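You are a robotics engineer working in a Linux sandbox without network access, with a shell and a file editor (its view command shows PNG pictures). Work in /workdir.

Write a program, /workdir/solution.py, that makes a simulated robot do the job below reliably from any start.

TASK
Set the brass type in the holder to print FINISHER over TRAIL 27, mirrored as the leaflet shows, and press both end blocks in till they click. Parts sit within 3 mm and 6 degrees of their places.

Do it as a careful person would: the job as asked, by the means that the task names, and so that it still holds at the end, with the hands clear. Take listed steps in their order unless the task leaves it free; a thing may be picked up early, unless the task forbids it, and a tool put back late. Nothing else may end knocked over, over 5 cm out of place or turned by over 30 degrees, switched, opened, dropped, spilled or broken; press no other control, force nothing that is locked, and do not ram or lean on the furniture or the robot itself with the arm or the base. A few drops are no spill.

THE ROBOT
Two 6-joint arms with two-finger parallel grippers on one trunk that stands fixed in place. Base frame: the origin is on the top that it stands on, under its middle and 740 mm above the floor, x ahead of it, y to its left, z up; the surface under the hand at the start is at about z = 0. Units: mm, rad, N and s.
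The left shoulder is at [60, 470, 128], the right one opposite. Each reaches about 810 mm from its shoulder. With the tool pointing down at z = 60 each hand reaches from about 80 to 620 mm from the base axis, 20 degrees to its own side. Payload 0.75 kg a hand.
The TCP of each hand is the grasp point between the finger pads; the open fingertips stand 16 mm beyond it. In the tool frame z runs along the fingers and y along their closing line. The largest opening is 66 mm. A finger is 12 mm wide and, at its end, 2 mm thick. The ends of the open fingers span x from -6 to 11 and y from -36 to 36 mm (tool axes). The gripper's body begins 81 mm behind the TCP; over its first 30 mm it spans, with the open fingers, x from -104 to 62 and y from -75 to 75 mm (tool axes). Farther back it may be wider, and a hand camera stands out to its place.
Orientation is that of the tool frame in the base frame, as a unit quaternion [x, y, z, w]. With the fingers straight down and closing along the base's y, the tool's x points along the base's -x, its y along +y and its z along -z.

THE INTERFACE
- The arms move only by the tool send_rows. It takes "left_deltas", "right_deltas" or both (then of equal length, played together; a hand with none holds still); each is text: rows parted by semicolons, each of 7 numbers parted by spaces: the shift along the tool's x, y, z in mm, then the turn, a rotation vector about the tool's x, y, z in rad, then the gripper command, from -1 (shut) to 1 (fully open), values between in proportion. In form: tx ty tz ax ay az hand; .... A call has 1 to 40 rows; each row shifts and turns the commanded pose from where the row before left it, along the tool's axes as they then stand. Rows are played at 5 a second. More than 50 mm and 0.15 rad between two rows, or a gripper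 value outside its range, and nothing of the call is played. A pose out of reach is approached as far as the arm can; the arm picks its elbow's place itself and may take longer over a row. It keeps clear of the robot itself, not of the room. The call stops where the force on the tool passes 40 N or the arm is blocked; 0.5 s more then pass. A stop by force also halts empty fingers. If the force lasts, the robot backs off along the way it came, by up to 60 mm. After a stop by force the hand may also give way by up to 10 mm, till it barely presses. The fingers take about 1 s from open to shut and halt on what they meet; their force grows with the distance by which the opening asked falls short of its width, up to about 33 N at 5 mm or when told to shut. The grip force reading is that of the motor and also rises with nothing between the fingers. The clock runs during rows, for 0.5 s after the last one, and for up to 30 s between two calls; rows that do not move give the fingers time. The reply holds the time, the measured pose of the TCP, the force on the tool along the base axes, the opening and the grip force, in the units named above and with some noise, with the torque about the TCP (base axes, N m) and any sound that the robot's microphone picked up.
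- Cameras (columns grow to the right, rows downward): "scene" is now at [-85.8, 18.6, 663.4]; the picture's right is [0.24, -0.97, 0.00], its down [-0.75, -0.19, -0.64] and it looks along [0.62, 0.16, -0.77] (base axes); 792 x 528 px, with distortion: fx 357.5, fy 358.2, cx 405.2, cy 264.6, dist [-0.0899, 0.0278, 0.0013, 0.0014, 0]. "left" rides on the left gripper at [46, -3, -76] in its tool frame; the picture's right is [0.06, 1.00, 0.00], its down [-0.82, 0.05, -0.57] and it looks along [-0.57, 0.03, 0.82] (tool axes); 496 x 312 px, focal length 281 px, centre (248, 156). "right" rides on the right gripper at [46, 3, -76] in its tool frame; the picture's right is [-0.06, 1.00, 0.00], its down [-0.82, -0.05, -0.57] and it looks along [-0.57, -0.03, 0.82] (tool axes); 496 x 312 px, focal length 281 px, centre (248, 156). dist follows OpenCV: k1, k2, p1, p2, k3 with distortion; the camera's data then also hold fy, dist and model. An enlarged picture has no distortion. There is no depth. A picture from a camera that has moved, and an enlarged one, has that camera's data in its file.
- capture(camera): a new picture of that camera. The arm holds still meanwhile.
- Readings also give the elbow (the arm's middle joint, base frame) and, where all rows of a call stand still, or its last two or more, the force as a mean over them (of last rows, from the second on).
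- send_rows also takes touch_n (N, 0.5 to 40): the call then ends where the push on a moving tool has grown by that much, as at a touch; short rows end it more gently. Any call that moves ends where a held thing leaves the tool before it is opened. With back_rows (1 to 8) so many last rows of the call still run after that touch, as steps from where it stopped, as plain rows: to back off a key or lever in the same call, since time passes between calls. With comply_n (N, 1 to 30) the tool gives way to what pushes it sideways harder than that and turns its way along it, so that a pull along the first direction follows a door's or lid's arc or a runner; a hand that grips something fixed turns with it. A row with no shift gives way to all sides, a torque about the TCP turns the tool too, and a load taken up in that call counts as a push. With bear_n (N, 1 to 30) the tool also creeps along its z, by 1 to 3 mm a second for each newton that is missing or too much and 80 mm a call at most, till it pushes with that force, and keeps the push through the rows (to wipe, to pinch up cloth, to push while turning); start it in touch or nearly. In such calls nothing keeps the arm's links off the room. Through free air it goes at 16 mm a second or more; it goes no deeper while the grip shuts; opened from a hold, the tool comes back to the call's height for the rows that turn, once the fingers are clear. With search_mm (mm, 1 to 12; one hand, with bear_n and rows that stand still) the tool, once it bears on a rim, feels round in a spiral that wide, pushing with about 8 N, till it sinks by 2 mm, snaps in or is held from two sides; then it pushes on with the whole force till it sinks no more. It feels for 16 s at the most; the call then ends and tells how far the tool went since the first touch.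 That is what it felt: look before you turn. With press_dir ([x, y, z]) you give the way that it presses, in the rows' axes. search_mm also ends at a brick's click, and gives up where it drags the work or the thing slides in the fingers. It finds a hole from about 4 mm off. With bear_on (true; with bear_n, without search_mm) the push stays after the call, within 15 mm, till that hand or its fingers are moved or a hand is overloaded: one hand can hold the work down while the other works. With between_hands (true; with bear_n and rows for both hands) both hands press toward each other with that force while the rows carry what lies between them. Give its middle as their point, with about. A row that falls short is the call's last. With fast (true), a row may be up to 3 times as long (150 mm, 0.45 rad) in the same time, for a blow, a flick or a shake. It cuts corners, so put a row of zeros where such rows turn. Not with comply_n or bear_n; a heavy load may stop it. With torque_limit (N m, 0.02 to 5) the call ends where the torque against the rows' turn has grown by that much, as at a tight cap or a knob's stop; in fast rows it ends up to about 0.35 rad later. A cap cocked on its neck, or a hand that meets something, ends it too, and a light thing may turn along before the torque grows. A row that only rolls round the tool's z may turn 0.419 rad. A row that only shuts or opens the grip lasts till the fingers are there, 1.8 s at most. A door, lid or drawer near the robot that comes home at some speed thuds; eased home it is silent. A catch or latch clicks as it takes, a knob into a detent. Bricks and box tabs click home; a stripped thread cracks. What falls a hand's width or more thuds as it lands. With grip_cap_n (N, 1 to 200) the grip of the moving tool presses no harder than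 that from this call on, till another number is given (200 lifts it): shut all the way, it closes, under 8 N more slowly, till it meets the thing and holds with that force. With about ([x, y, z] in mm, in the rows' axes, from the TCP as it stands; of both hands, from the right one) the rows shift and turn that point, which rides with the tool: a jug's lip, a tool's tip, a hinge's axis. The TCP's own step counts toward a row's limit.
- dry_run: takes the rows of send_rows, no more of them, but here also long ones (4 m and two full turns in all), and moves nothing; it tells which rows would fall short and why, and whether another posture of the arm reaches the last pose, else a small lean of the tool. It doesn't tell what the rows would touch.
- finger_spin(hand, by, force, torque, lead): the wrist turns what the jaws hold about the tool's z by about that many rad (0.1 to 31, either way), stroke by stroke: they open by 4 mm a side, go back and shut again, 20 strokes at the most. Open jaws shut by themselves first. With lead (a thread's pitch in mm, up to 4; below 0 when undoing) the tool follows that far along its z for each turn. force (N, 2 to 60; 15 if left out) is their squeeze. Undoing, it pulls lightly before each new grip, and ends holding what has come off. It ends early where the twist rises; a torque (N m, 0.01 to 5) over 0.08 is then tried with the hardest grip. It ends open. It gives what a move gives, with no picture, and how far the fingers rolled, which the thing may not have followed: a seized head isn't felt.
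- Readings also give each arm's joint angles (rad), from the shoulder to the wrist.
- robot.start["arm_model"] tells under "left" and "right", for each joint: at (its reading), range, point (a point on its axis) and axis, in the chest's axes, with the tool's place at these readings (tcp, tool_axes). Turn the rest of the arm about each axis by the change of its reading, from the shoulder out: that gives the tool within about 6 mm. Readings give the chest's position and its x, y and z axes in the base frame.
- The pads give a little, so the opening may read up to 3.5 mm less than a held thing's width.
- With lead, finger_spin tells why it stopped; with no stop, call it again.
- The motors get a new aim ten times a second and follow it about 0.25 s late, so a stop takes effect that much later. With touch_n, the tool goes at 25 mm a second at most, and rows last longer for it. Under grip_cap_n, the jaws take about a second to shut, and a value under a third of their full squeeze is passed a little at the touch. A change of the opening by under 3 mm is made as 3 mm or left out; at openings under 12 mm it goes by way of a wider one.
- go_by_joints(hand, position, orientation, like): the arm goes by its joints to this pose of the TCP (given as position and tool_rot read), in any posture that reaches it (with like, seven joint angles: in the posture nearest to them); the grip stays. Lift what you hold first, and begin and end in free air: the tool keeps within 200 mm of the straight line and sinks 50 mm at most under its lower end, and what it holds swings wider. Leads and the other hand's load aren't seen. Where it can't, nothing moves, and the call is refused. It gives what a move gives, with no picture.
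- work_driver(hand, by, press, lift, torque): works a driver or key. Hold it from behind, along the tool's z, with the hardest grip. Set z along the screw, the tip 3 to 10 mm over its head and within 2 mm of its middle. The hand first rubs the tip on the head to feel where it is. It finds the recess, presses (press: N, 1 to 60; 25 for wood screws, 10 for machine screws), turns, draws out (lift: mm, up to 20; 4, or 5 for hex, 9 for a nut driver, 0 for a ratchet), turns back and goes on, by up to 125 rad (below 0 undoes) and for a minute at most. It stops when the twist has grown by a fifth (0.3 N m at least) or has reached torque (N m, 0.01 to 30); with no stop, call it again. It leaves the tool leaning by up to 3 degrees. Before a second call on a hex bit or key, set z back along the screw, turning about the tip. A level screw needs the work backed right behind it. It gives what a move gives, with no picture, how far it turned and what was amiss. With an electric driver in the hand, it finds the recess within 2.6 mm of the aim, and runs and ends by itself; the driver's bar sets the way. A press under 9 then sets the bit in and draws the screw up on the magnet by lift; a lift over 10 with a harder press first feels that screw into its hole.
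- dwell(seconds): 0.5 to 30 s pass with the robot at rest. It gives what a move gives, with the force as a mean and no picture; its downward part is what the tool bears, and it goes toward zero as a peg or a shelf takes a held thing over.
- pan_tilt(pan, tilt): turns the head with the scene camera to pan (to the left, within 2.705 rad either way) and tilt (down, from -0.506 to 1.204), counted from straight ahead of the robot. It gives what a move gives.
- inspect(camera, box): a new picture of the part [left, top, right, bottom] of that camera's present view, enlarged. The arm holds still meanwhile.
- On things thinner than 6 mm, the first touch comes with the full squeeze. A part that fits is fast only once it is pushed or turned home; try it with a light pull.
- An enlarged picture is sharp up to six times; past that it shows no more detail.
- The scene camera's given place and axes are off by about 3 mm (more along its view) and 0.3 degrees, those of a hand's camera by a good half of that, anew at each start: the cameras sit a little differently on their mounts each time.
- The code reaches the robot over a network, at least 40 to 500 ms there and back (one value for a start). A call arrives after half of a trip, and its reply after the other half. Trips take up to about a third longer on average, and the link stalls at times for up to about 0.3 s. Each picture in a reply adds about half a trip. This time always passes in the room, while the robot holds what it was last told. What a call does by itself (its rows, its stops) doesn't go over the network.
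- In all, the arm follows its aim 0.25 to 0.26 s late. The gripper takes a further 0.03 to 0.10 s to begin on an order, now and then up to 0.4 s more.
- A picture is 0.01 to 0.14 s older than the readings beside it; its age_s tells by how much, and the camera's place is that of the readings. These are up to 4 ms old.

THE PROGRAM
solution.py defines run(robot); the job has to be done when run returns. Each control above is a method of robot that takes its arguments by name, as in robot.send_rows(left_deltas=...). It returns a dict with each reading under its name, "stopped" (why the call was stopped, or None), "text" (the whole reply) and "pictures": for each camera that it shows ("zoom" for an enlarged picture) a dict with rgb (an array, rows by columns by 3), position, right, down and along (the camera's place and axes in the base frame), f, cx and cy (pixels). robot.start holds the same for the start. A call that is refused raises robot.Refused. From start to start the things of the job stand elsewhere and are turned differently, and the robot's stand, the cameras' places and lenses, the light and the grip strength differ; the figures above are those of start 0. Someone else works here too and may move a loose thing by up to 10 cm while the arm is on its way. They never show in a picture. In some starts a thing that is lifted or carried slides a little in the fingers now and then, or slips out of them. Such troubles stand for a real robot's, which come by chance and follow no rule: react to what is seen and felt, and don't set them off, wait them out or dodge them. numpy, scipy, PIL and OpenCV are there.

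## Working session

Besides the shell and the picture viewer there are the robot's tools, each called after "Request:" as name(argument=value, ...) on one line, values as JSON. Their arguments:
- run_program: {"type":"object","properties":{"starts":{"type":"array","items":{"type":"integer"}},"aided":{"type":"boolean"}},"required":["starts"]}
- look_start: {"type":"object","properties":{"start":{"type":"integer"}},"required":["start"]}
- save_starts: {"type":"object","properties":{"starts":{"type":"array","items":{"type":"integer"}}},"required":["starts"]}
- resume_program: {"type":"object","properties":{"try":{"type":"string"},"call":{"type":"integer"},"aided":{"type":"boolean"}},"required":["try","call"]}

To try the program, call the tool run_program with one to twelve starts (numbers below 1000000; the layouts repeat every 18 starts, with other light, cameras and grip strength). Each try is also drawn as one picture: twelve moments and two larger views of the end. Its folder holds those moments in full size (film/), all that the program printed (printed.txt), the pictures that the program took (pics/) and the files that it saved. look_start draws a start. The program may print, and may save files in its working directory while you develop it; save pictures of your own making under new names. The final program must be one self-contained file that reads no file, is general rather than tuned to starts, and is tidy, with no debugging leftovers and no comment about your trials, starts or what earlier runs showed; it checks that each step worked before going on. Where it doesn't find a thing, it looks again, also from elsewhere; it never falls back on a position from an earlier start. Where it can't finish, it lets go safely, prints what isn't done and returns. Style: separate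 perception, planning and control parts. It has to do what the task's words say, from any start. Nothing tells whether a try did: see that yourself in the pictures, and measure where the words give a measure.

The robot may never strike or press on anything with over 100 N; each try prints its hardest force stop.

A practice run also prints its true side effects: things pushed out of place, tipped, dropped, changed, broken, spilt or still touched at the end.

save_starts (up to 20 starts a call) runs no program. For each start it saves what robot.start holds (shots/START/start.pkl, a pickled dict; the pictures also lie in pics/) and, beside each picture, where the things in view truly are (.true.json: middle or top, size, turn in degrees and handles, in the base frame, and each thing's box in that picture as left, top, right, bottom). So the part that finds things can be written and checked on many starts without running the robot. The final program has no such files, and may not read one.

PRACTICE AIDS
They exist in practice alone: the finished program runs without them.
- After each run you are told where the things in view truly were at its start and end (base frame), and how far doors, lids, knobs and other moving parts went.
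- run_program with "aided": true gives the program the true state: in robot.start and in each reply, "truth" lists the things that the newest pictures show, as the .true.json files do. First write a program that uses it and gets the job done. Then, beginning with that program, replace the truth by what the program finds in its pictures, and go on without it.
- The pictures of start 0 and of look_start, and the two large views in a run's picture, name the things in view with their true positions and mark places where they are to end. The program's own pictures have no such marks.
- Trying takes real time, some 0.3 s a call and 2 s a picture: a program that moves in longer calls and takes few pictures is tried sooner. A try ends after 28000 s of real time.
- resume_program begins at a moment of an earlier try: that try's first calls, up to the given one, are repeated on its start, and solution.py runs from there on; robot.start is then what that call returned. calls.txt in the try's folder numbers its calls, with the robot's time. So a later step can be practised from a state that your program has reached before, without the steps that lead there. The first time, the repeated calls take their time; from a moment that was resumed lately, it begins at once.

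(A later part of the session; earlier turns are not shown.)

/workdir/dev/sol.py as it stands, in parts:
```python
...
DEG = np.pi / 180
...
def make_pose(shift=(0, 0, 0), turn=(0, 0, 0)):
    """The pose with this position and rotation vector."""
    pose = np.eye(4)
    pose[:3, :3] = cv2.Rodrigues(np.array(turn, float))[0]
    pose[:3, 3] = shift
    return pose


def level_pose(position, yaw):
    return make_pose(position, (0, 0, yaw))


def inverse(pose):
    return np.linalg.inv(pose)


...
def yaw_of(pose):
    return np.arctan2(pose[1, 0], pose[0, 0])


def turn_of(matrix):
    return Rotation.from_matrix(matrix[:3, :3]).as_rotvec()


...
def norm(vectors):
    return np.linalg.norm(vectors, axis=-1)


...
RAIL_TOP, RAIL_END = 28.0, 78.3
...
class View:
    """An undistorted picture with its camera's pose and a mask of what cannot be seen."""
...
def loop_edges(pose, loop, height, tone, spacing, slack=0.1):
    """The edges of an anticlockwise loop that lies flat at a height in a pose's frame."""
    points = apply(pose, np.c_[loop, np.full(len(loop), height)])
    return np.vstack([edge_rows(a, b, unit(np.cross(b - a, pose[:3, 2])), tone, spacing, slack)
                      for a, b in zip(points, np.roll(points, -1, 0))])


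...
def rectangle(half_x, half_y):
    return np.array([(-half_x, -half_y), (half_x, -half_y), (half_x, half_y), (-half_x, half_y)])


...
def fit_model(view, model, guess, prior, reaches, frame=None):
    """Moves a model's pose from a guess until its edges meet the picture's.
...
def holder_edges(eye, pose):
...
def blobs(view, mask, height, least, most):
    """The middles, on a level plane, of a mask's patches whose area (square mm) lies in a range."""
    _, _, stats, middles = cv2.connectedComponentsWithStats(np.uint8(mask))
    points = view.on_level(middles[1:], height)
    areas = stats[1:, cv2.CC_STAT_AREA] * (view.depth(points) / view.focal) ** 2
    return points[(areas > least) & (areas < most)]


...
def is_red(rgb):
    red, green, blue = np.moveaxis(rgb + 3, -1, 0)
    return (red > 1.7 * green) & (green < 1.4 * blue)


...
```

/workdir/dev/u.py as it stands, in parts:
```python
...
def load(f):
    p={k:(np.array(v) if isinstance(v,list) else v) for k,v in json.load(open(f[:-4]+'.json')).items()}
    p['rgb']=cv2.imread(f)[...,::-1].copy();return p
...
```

```bash
cd /workdir && cat dev/t4.py dev/t5.py dev/u.py dev/build.sh solution.py
```

```text
from sol import *
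import pickle,u,time
MOUNT={'left':make_pose((43.2,-2.5,-92.1),(-0.4894,-0.4622,1.4596)),'right':make_pose((43.2,2.5,-92.1),(-0.4689,-0.4977,1.5749))}
def draw(v,E,img=None):
    im=np.ascontiguousarray(np.clip(v.rgb,0,255).astype(np.uint8)[...,::-1]) if img is None else img
    cv2.drawContours(im,cv2.findContours(v.hidden,cv2.RETR_LIST,1)[0],-1,(255,0,0))
    p=v.project(E[:,:3])
    for q in p[v.shows(p)]: im[int(round(q[1])),int(round(q[0]))]=(255,0,255)
    return im
if __name__=='__main__':
  out={};ims=[]
  for s in (2,6,8,13,16):
    L=pickle.load(open(f'../runs/008_start{s}/log.pkl','rb'));v=View(L['scene'][0])
    f=fit_model(v,lambda T:holder_edges(v.eye,T),level_pose([*L['holder'][:2],0],-np.pi/2),[10,10,10,.006,.006,.1],(6,3,1.5,1))
    H=level_pose([*f.pose[:2,3],0],yaw_of(f.pose));fix=H@inverse(f.pose);tb=Table(H);t0=time.time()
    for p in L['scene'][1:3]:
        v=View(p);v.pose=fix@v.pose
        n,l,st,c=cv2.connectedComponentsWithStats(np.uint8(is_warm(v.rgb)));k=1+np.argmax(st[1:,4])
        (x,y),wh,a=cv2.minAreaRect(np.float32(v.on_level(np.argwhere(l==k)[:,::-1],6)[:,:2]))
        F=max((fit_model(v,lambda T:tray_edges(v.eye,T),level_pose((x,y,0),(a+k)*DEG),[10,10,0,0,0,.1],(6,3,2)) for k in (0,90)),key=lambda f:f.support);tb.trays.append(F.pose)
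        r=[]
        for b in blobs(v,cv2.erode(np.uint8(is_brass(v.rgb)),None),16,25,600):
            b=b+7*unit((b-v.eye)*[1,1,0]);b[2]=tb.ground(b);lk,pc=read_glyph(v,b,8);r.append('%s%.2f'%(pc.name,lk))
            if lk>.8: tb.loose.append(pc)
        print(s,np.round(wh),'%.2f'%F.support,*r,'%.1fs'%(time.time()-t0))
    mount={}
    for side in MOUNT:
        v=View(L['start']['pictures'][side]);v.pose=MOUNT[side]
        mount[side]=inverse(fit_model(v,lambda T:finger_edges(T,65.9),np.eye(4),[3,3,3,.003,.003,.003],(6,3,1.5,.8)).pose)@MOUNT[side]
    R=[]
    for i,(side,tag,r,p) in enumerate(L['hand']):
        if tag not in('tray','holder'): continue
        v=View(p);C0=v.pose.copy();tips=v.pose@inverse(mount[side]);hide_fingers(v,tips,r[side+'_width'])
        E=np.vstack([holder_edges(v.eye,H)]+[tray_edges(v.eye,t) for t in tb.trays]);E=E[norm(E[:,:2]-tips[:2,3])<260]
        px=v.project(E[:,:3]);E=E[np.all((px>-40)&(px<v.size+40),1)]
        G=[moved(glyph_edges(q.name),q.pose) for q in tb.loose if norm(q.pose[:2,3]-tips[:2,3])<100];A=np.vstack([E]+G)
        fr=make_pose(tips[:3,3])
        res=search_model(v,lambda T:moved(E,T),[fr@level_pose((0,0,z),y*DEG)@inverse(fr) for z in (-8,0,8) for y in (-5,-2.5,0,2.5,5)],24,2)
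        best=None
        for sc,T,sh in res[:4]:
            a=v.on_level(v.centre,10);T=make_pose(v.on_level(v.centre+sh,10)-a)@T
            T=fit_model(v,lambda T:moved(E,T),T,[8,8,8,.05,.05,.05],(6,3),fr).pose
            f=fit_model(v,lambda T:moved(A,T),T,[8,8,8,.05,.05,.05],(2,1.5,1,.8),fr)
            if best is None or f.support>best.support:best=f
        f=best;v.pose=inverse(f.pose)@C0;e=difference(v.pose@inverse(mount[side]),tips);sd=np.sqrt(np.diag(f.covariance))
        R.append((i,side,tag,r,C0,v.pose.copy(),f.support,f.covariance))
        if i in (0,25,40,53): ims.append(draw(v,A))
    print(' '.join('%.2f'%x[6] for x in R))
    out[s]=dict(R=R,mount=mount,table=tb,fix=fix)
  pickle.dump(out,open('loc.pkl','wb'))
  cv2.imwrite('/tmp/a.png',np.vstack([np.hstack(ims[i:i+4]) for i in range(0,12,4)]))
from sol import *
import pickle,u
from x import Kin,IDX
D=pickle.load(open('loc.pkl','rb'));P=[]
for s,d in D.items():
    st=pickle.load(open(f'../shots/{s}/start.pkl','rb'))
    for side in ('left','right'):
        k=Kin(st['arm_model'][side],np.array([0,0,128.]));Y=[];H=[];W=[];Q=[];TG=[]
        for i,sd,tag,r,C0,C,sup,cov in d['R']:
            if sd!=side or sup<.76: continue
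            q=np.array(r[side+'_joint angles'])[IDX];p,R,J=k.fk(q);mi=inverse(d['mount'][side]);t0=C0@mi;y=difference(C@mi,t0)
            J[:3]+=np.cross(J[3:].T,t0[:3,3]-p).T
            tool=np.kron(np.eye(2),R);base=np.eye(6);base[:3,3:]=np.cross(np.eye(3),p-[300,150,0]).T
            H.append(np.hstack([J*.03,tool*[4,4,4,.01,.01,.01],base*[5,5,1,.003,.003,.005],J[:,1:3]*J[2,1:3]/400*.02]));Y.append(y);Q.append(q);TG.append(tag)
            W.append(np.linalg.cholesky(np.linalg.inv(cov+np.diag([.3,.3,.3,.002,.002,.002])**2)).T)
        H,Y,W,Q=map(np.array,(H,Y,W,Q));w=np.ones(len(Y))
        for it in range(5):
            A=np.vstack((W@H)*w[:,None,None]);b=((W@Y[...,None])[...,0]*w[:,None]).ravel();x=np.linalg.solve(A.T@A+np.eye(A.shape[1]),A.T@b)
            res=Y-H@x;w=1/np.sqrt(1+(norm((W@res[...,None])[...,0])/4)**2)
        U=np.array([1,1,1,1/DEG,1/DEG,1/DEG])
        print(s,side,len(Y),'mean',Y.mean(0)*U,'sd',Y.std(0)*U,'res',res.std(0)*U)
        if side=='left': P.append((f'{s} pos',[(np.arange(len(Y)),res[:,i]) for i in range(3)],1));P.append((f'{s} rot',[(np.arange(len(Y)),res[:,i]/DEG) for i in range(3,6)],1))
u.plots('/tmp/a.png',P[0::2]+P[1::2],5,320,220)
import json,numpy as np,cv2
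from scipy.spatial.transform import Rotation as Rot
np.set_printoptions(precision=2,suppress=True,linewidth=200)
def load(f):
    p={k:(np.array(v) if isinstance(v,list) else v) for k,v in json.load(open(f[:-4]+'.json')).items()}
    p['rgb']=cv2.imread(f)[...,::-1].copy();return p
def back(p,uv,z):
    K=np.array([[p['f'],0,p['cx']],[0,p.get('fy',p['f']),p['cy']],[0,0,1]])
    n=cv2.undistortPoints(np.array(uv,float).reshape(-1,1,2),K,np.array(p.get('dist',np.zeros(5)))).reshape(-1,2)
    d=n[:,:1]*p['right']+n[:,1:]*p['down']+p['along']
    return p['position']+d*((z-p['position'][2])/d[:,2:])
def plots(fn,panels,cols=3,W=420,H=300):
    "panels: list of (title,[(x,y),...],line)"
    ims=[];C=[(200,0,0),(0,0,220),(0,150,0),(0,140,220),(150,0,150),(100,100,100),(150,150,0)]
    for P in panels:
        t,S=P[:2];im=np.full((H,W,3),255,np.uint8)
        X=np.concatenate([s[0] for s in S]);Y=np.concatenate([s[1] for s in S]);x0,x1,y0,y1=X.min(),X.max()+1e-9,Y.min(),Y.max()+1e-9
        f=lambda x,y:(int(45+(x-x0)/(x1-x0)*(W-55)),int(H-20-(y-y0)/(y1-y0)*(H-40)))
        if y0<0<y1: cv2.line(im,f(x0,0),f(x1,0),(200,200,200))
        if x0<0<x1: cv2.line(im,f(0,y0),f(0,y1),(200,200,200))
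        for i,s in enumerate(S):
            pts=[f(x,y) for x,y in zip(*s)]
            for q in pts: cv2.circle(im,q,2,C[i%7],-1)
            if len(P)>2: cv2.polylines(im,[np.array(pts)],False,C[i%7])
        for s,q in ((t,(60,12)),('%.3g'%y1,(0,22)),('%.3g'%y0,(0,H-20)),('%.3g'%x0,(40,H-4)),('%.3g'%x1,(W-45,H-4))): cv2.putText(im,s,q,0,.4,(0,0,0))
        ims.append(im)
    while len(ims)%cols: ims.append(ims[0]*0+255)
    cv2.imwrite(fn,np.vstack([np.hstack(ims[i:i+cols]) for i in range(0,len(ims),cols)]))
cd /workdir; cat src/[0-9]*.py > dev/sol.py
import sys; sys.path.insert(0,'/workdir/dev')
from x import *
from u import back
import cv2
def run(robot):
    rng=np.random.default_rng(int(robot.start['left_position'][0]))
    A={s:Arm(robot,s) for s in ('left','right')};log=dict(start=robot.start,hand=[],scene=[])
    T=robot.start['truth'];T=T['things'] if isinstance(T,dict) else T
    A['left'].go([300,540,220]);A['right'].go([320,-470,220])
    p=robot.capture(camera='scene')['pictures']['scene'];log['wide']=p
    rgb=p['rgb'].astype(float)
    red=(rgb[...,0]>2*rgb[...,1])&(rgb[...,0]>2*rgb[...,2])&(rgb[...,0]>90)&(rgb[...,1]<1.5*rgb[...,2]+10)
    n,l,st,c=cv2.connectedComponentsWithStats(red.astype(np.uint8))
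    R=[back(p,c[i],27)[0] for i in range(1,n) if 12<st[i,4]<150]
    H=np.mean([r for r in R if r[0]<450 and abs(r[1])<200],0)+[0,74,0];log['holder']=H
    blue=(rgb[...,2]>1.4*rgb[...,0])&(rgb[...,2]>1.2*rgb[...,1])&(rgb[...,2]>60)
    n,l,st,c=cv2.connectedComponentsWithStats(blue.astype(np.uint8))
    B=[back(p,c[i],16)[0] for i in range(1,n) if 25<st[i,4]<300]
    B=[r for r in B if 60<r[0]<H[0]+170 and abs(r[1])<600];log['blocks']=B
    P=np.array([t['centre'] for t in T]);Y=np.radians([t['yaw'] for t in T]);L=P[:,1]>H[1]
    tr={'left':(P[L].mean(0),Y[L][0]),'right':(P[~L].mean(0),Y[~L][0])}
    for X in (H,tr['left'][0],tr['right'][0]): log['scene'].append(zoom(robot,'scene',p,X,4))
    for X in B: log['scene'].append(zoom(robot,'scene',p,X,8))
    def shot(s,tag):
        z=robot.inspect(camera=s,box=[0,0,496,312])['pictures']['zoom'];r=dict(A[s].r);r.pop('truth',0);log['hand'].append((s,tag,r,z))
    for s,sg in (('right',np.pi),('left',0)):
        a=A[s];c,y=tr[s]
        for i in range(16):
            R=Rot.from_rotvec(rng.normal(0,.04,3)).as_matrix()@Rz(y+sg)@DOWN
            a.go([*(c[:2]+rng.uniform(-45,45,2)),130 if i==0 else rng.uniform(70,100)],R,g=1 if i<12 else .1);shot(s,'tray')
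        a.go([*a.cp[:2],200],g=1)
        if s=='right':
            a.go([150,-200,130],DOWN)
            for g in (1,.6,.2,-.1,-.4,-.6,-1): a.go(a.cp,g=g);shot(s,'finger')
            a.go([320,-470,220],DOWN,g=1)
    for i in range(20):
        R=Rot.from_rotvec(rng.normal(0,.03,3)).as_matrix()@Rz(-np.pi/2)@DOWN
        a.go([H[0]+rng.choice([-27,27]),H[1]+(30 if i==0 else rng.uniform(-65,65)),150 if i==0 else rng.uniform(65,100)],R,g=1 if i<12 else -.4);shot('left','holder')
    for X in B:
        a.go([*a.cp[:2],120],g=1)
        if X[0]>H[0]: continue
        for y in (-np.pi/2,-np.pi/4,0):
            a.go([X[0],X[1],70],Rz(y)@DOWN);shot('left','block');log['scene'].append(zoom(robot,'left',log['hand'][-1][3],X,2.5))
    a.go([150,200,130],DOWN)
    for g in (1,.6,.2,-.1,-.4,-.6,-1): a.go(a.cp,g=g);shot(s,'finger')
    pickle.dump(log,open('log.pkl','wb'))
```

View /workdir/start0/pics/000_scene.png

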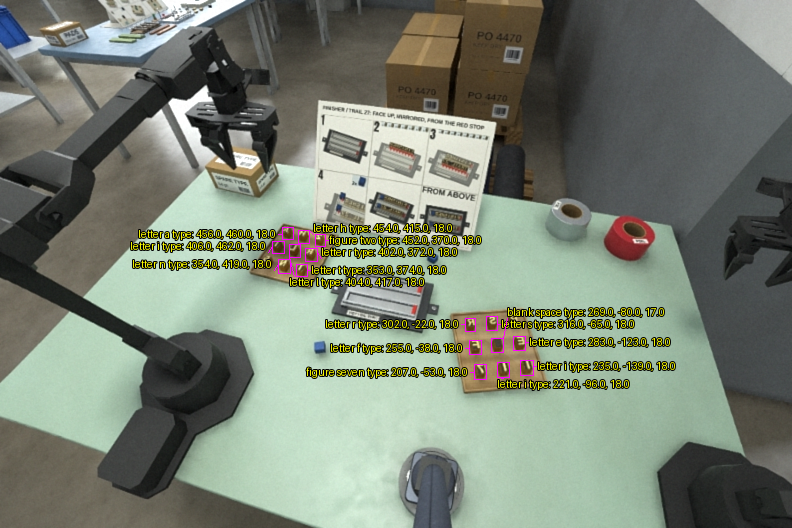

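```bash
cd /workdir && ls runs runs/008_start2 runs/008_start2/pics | head -60; nproc; free -g; cat runs/008_start2/calls.txt | head -20; python3 -c "
import json;d=json.load(open('shots/0/pics/000_scene.true.json'));print(d)" | head -c 3000
```

```text
runs:
002_start0
003_start0
004_start0
005_start0
006_start0
006_start2
007_start2
008_start13
008_start16
008_start2
008_start6
008_start8

runs/008_start2:
calls.txt
film
film.png
log.pkl
pics
printed.txt
solution.py

runs/008_start2/pics:
000_left.json
000_left.png
000_right.json
000_right.png
000_scene.json
000_scene.png
004_scene.json
004_scene.png
005_zoom.json
005_zoom.png
006_zoom.json
006_zoom.png
007_zoom.json
007_zoom.png
008_zoom.json
008_zoom.png
009_zoom.json
009_zoom.png
012_zoom.json
012_zoom.png
014_zoom.json
014_zoom.png
016_zoom.json
016_zoom.png
018_zoom.json
018_zoom.png
021_zoom.json
021_zoom.png
023_zoom.json
023_zoom.png
025_zoom.json
025_zoom.png
028_zoom.json
028_zoom.png
030_zoom.json
030_zoom.png
2
               total        used        free      shared  buff/cache   available
Mem:               3           0           3           0           0           3
Swap:              0           0           0
1 2.7 s send_rows
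2 6.4 s send_rows
3 6.6 s capture
4 6.9 s inspect
5 7.2 s inspect
6 7.6 s inspect
7 7.9 s inspect
8 8.2 s inspect
9 12.2 s send_rows
10 12.4 s inspect
11 14.0 s send_rows
12 14.2 s inspect
13 15.7 s send_rows
14 15.9 s inspect
15 17.1 s send_rows
16 17.3 s inspect
17 18.6 s send_rows
18 18.8 s inspect
19 20.4 s send_rows
20 20.6 s inspect
{'time_s': 0.0, 'things': [{'name': 'letter f type', 'centre': [255.0, -38.0, 18.0], 'size': [15.0, 20.0, 23.0], 'yaw': -72.0, 'tilt': 0, 'foot_top_z': [6.0, 29.0], 'box': [469, 340, 481, 354]}, {'name': 'letter i type', 'centre': [406.0, 462.0, 18.0], 'size': [15.0, 20.0, 23.0], 'yaw': -92.0, 'tilt': 0, 'foot_top_z': [6.0, 29.0], 'box': [272, 241, 284, 253]}, {'name': 'letter n type', 'centre': [354.0, 419.0, 18.0], 'size': [15.0, 20.0, 23.0], 'yaw': -92.0, 'tilt': 0, 'foot_top_z': [6.0, 29.0], 'box': [278, 259, 290, 273]}, {'name': 'letter i type', 'centre': [221.0, -96.0, 18.0], 'size': [15.0, 20.0, 23.0], 'yaw': -72.0, 'tilt': 0, 'foot_top_z': [6.0, 29.0], 'box': [497, 362, 509, 377]}, {'name': 'letter s type', 'centre': [316.0, -65.0, 18.0], 'size': [15.0, 20.0, 23.0], 'yaw': -72.0, 'tilt': 0, 'foot_top_z': [6.0, 29.0], 'box': [486, 316, 497, 330]}, {'name': 'letter h type', 'centre': [454.0, 415.0, 18.0], 'size': [15.0, 20.0, 23.0], 'yaw': -92.0, 'tilt': 0, 'foot_top_z': [6.0, 29.0], 'box': [298, 230, 309, 243]}, {'name': 'letter e type', 'centre': [283.0, -123.0, 18.0], 'size': [15.0, 20.0, 23.0], 'yaw': -72.0, 'tilt': 0, 'foot_top_z': [6.0, 29.0], 'box': [513, 336, 525, 350]}, {'name': 'letter r type', 'centre': [402.0, 372.0, 18.0], 'size': [15.0, 20.0, 23.0], 'yaw': -92.0, 'tilt': 0, 'foot_top_z': [6.0, 29.0], 'box': [305, 248, 317, 261]}, {'name': 'letter t type', 'centre': [353.0, 374.0, 18.0], 'size': [15.0, 20.0, 23.0], 'yaw':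 -92.0, 'tilt': 0, 'foot_top_z': [6.0, 29.0], 'box': [296, 264, 307, 276]}, {'name': 'letter r type', 'centre': [302.0, -22.0, 18.0], 'size': [15.0, 20.0, 23.0], 'yaw': -72.0, 'tilt': 0, 'foot_top_z': [6.0, 29.0], 'box': [465, 318, 475, 331]}, {'name': 'letter a type', 'centre': [456.0, 460.0, 18.0], 'size': [15.0, 20.0, 23.0], 'yaw': -92.0, 'tilt': 0, 'foot_top_z': [6.0, 29.0], 'box': [282, 227, 293, 239]}, {'name': 'letter i type', 'centre': [235.0, -139.0, 18.0], 'size': [15.0, 20.0, 23.0], 'yaw': -72.0, 'tilt': 0, 'foot_top_z': [6.0, 29.0], 'box': [520, 360, 533, 375]}, {'name': 'letter l type', 'centre': [404.0, 417.0, 18.0], 'size': [15.0, 20.0, 23.0], 'yaw': -92.0, 'tilt': 0, 'foot_top_z': [6.0, 29.0], 'box': [289, 244, 300, 257]}, {'name': 'blank space type', 'centre': [269.0, -80.0, 17.0], 'size': [15.0, 20.0, 21.0], 'yaw': -72.0, 'tilt': 0, 'foot_top_z': [6.0, 27.0], 'box': [491, 338, 503, 352]}, {'name': 'figure two type', 'centre': [452.0, 370.0, 18.0], 'size': [15.0, 20.0, 23.0], 'yaw': -92.0, 'tilt': 0, 'foot_top_z': [6.0, 29.0], 'box': [315, 234, 325, 246]}, {'name': 'figure seven type', 'centre': [207.0, -53.0, 18.0], 'size': [15.0, 20.0, 23.0], 'yaw': -72.0, 'tilt': 0, 'foot_top_z': [6.0, 29.0], 'box': [474, 364, 486, 379]}]}
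```

```bash
cd /workdir/dev && python3 -c "
import pickle,cv2,numpy as np
L=pickle.load(open('../runs/008_start2/log.pkl','rb'))
print([(i,s,t) for i,(s,t,r,p) in enumerate(L['hand'])][::4], len(L['scene']))
ims=[L['hand'][i][3]['rgb'][...,::-1] for i in (26,37,42,55,59,60)]
ims+= [p['rgb'][...,::-1] for p in L['scene'][5:8]]
cv2.imwrite('/tmp/a.png',np.vstack([np.hstack(ims[i:i+3]) for i in (0,3,6)]))
print(L['start']['text'])
"
```

```text
[(0, 'right', 'tray'), (4, 'right', 'tray'), (8, 'right', 'tray'), (12, 'right', 'tray'), (16, 'right', 'finger'), (20, 'right', 'finger'), (24, 'left', 'tray'), (28, 'left', 'tray'), (32, 'left', 'tray'), (36, 'left', 'tray'), (40, 'left', 'holder'), (44, 'left', 'holder'), (48, 'left', 'holder'), (52, 'left', 'holder'), (56, 'left', 'holder'), (60, 'left', 'block'), (64, 'left', 'finger'), (68, 'left', 'finger')] 8
t: 0.0
left_position: [333.5, 253.3, 275.3]
left_tool_rot: [0.001, 1.0, 0.004, -0.005]
left_contact_force: [0.0, 0.0, -0.2]
left_torque: [0.03, 0.06, -0.03]
left_width: 66.0
left_grasp_force: 0.0
left_joint angles: [0.67, -0.014, 0.0, 1.431, 0.0, 1.738, 0.668]
left_elbow: [102.9, 436.0, 429.0]
right_position: [289.0, -29.4, 264.1]
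right_tool_rot: [0.0, 1.0, -0.007, -0.003]
right_contact_force: [2.1, 3.2, 3.3]
right_torque: [-0.11, 0.06, 0.02]
right_width: 66.0
right_grasp_force: 0.0
right_joint angles: [1.091, 0.674, 0.0, 0.417, 0.0, 2.066, 1.091]
right_elbow: [167.9, -262.9, 325.1]
chest position: [0.0, -0.0, 128.0]
chest axes: [[1.0, 0.0, 0.0], [0.0, 1.0, 0.0], [0.0, 0.0, 1.0]]
head pan, tilt: [0.237, 0.934]
```

View /tmp/a.png

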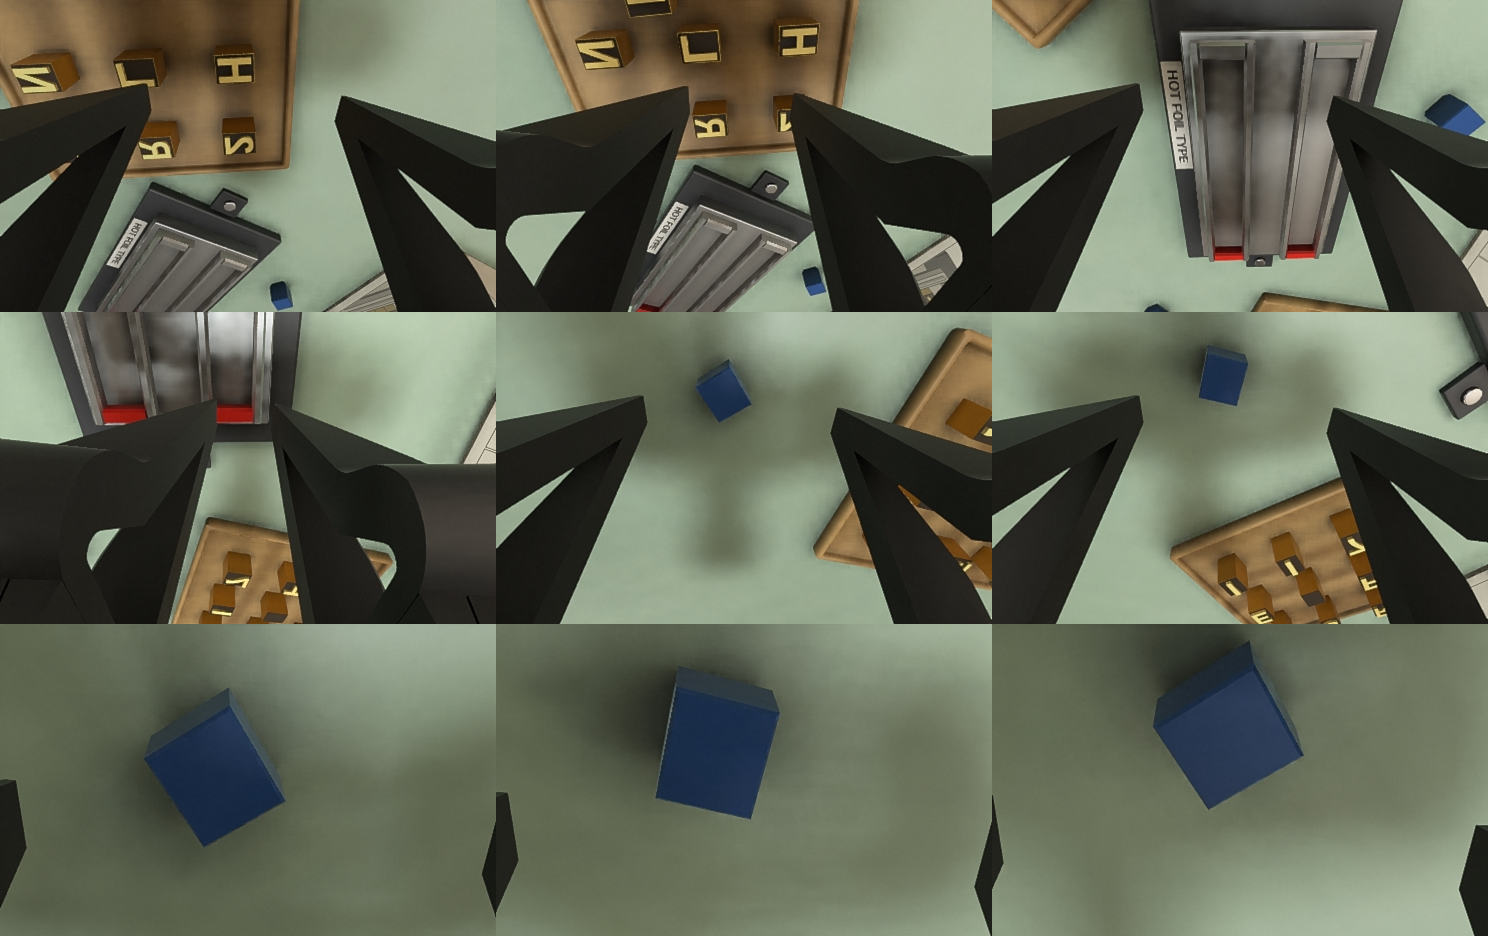

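```bash
cd /workdir/dev && sh build.sh && cat > t6.py <<'E'
from sol import *
import pickle,u
def undist(p):
    p=dict(p);K=np.array([[p['f'],0,p['cx']-.5],[0,p['fy'],p['cy']-.5],[0,0,1]]);K2=K.copy();K2[1,1]=p['f']
    p['rgb']=cv2.undistort(p['rgb'],K,np.array(p['dist']),None,K2);return p
if __name__=='__main__':
  st=pickle.load(open('../shots/0/start.pkl','rb'));print(st['arm_model']['left'])
  for s in range(18):
    st=pickle.load(open(f'../shots/{s}/start.pkl','rb'));v=View(undist(st['pictures']['scene']))
    stops=blobs(v,is_red(v.rgb),RAIL_TOP,40,500);F=[]
    for a,b in itertools.permutations(stops,2):
        if abs(norm(a-b)-54.5)<8:
            g=level_pose((a+b)/2*(1,1,0),np.arctan2(*(a-b)[1::-1])-np.pi/2)@make_pose((-74,0,0))
            F.append(fit_model(v,lambda T:holder_edges(v.eye,T),g,[10,10,0,0,0,.15],(10,6,4)))
    if not F: print(s,'none');continue
    F.sort(key=lambda f:-f.support);H=F[0].pose
    g=H@make_pose((0,190,0),(60*DEG,0,0))
    f=fit_model(v,lambda T:loop_edges(T,rectangle(212,132)+(0,132),0,(1,-.3,.3),8,1),g,[20,20,20,.1,.02,.02],(20,10,6,4))
    r=inverse(H)@f.pose
    print(s,len(stops),['%.2f'%f.support for f in F[:3]],H[:2,3],'%.1f'%(yaw_of(H)/DEG),'leaf',r[:3,3],turn_of(r)/DEG,'%.2f'%f.support)
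E
python3 t6.py
```

```text
{'at': [0.15027, -0.12008, 0.0, 1.49575, -0.0007, 1.77622, 0.15097], 'range': [[-3.05433, 3.05433], [-1.81514, 1.22173], [0.0, 0.0], [0.03491, 3.10669], [-3.05433, 3.05433], [-1.8326, 2.19911], [-3.05433, 3.05433]], 'point': [[60.0, 470.0, -48.0], [60.0, 470.0, 0.0], [60.0, 470.0, 0.0], [82.9, 466.5, 305.0], [276.9, 437.2, 343.8], [373.9, 422.5, 363.2], [372.8, 422.7, 258.4]], 'axis': [[0.0, 0.0, -1.0], [0.1497, 0.9887, 0.0], [0.0, 0.0, 0.0], [0.1497, 0.9887, 0.0], [-0.97, 0.1469, -0.1939], [0.1496, 0.9888, 0.0008], [0.0101, -0.0023, 0.9999]], 'slides': [False, False, False, False, False, False, False], 'tcp': [372.0, 422.9, 163.4], 'tool_axes': [[-1.0, -0.0017, 0.0093], [-0.0016, 1.0, 0.0023], [-0.0093, 0.0023, -1.0]]}
0 2 ['0.86', '0.23'] [335.29 173.29] -89.5 leaf [ -1.24 191.28   0.39] [60.95 -0.43 -0.79] 0.51
1 4 ['0.87', '0.26'] [336.47 119.04] -89.7 leaf [ -5.44 209.36  -1.12] [61.35  0.38 -1.56] 0.35
2 8 ['0.82', '0.22', '0.20'] [381.97 169.16] -89.9 leaf [  0.52 196.64  -2.68] [60.4  -0.51 -0.02] 0.52
3 2 ['0.76', '0.22'] [382.01 165.16] -89.9 leaf [ -1.   211.95  -3.88] [61.88 -0.07 -0.14] 0.65
4 5 ['0.78', '0.30'] [383.25 172.13] -90.0 leaf [  0.61 197.48  -8.76] [64.06 -0.19  0.41] 0.31
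5 2 ['0.90', '0.25'] [285.26  73.81] -89.9 leaf [  0.4  193.2   -0.63] [62.7   0.72 -1.89] 0.43
6 6 ['0.71', '0.25'] [380.53 170.99] -90.0 leaf [ -4.54 196.48   2.75] [58.45 -0.11 -0.84] 0.54
7 3 ['0.95', '0.23'] [284.6   68.27] -90.0 leaf [ -3.03 198.87   7.44] [60.85  0.14 -0.3 ] 0.49
8 5 ['0.98', '0.25'] [278.16 171.66] -90.1 leaf [ -1.43 209.28  -4.63] [60.74  0.35  0.1 ] 0.84
9 5 ['0.85', '0.24'] [376.55 171.59] -89.9 leaf [ -8.26 207.39   0.18] [65.6   0.73 -0.72] 0.35
10 7 ['0.96', '0.26', '0.21'] [277.4   68.31] -90.2 leaf [  5.74 196.18  -2.48] [62.99  0.49 -0.19] 0.53
11 4 ['0.72', '0.20'] [388.34 169.46] -89.8 leaf [-15.33 161.3   17.98] [60.66  1.53 -2.21] 0.35
12 4 ['0.72', '0.26'] [382.68 174.4 ] -89.5 leaf [  2.04 185.96  -0.62] [56.81  0.57 -1.66] 0.40
13 2 ['0.82', '0.25'] [378.55 174.64] -90.3 leaf [ -2.13 175.95  -7.24] [55.68 -0.42 -0.41] 0.41
14 6 ['0.92', '0.26', '0.22'] [382.61 174.35] -89.9 leaf [  0.2  205.16  -6.35] [63.35 -0.43  0.96] 0.49
15 6 ['0.68', '0.30', '0.23'] [385.1  170.11] -89.6 leaf [  5.36 198.53   2.53] [62.82 -0.42  0.21] 0.53
16 5 ['0.79', '0.20'] [239.69  22.07] -89.8 leaf [  2.6  185.04 -10.9 ] [65.1   0.26 -0.67] 0.29
17 4 ['0.88', '0.23'] [329.36 122.9 ] -89.7 leaf [ -0.47 213.57  -1.36] [61.01 -0.17  0.41] 0.66
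```

```bash
cd /workdir/dev && python3 -c "
from t6 import *
ims=[]
for s in (2,6,8,13,16,0):
    p=pickle.load(open(f'../runs/008_start{s}/log.pkl','rb'))['wide'] if s else pickle.load(open('../shots/11/start.pkl','rb'))['pictures']['scene']
    ims.append(undist(p)['rgb'][60:500,100:700,::-1])
cv2.imwrite('/tmp/a.png',np.vstack([np.hstack(ims[i:i+3]) for i in (0,3)]))
"
```

```text
(no output)
```

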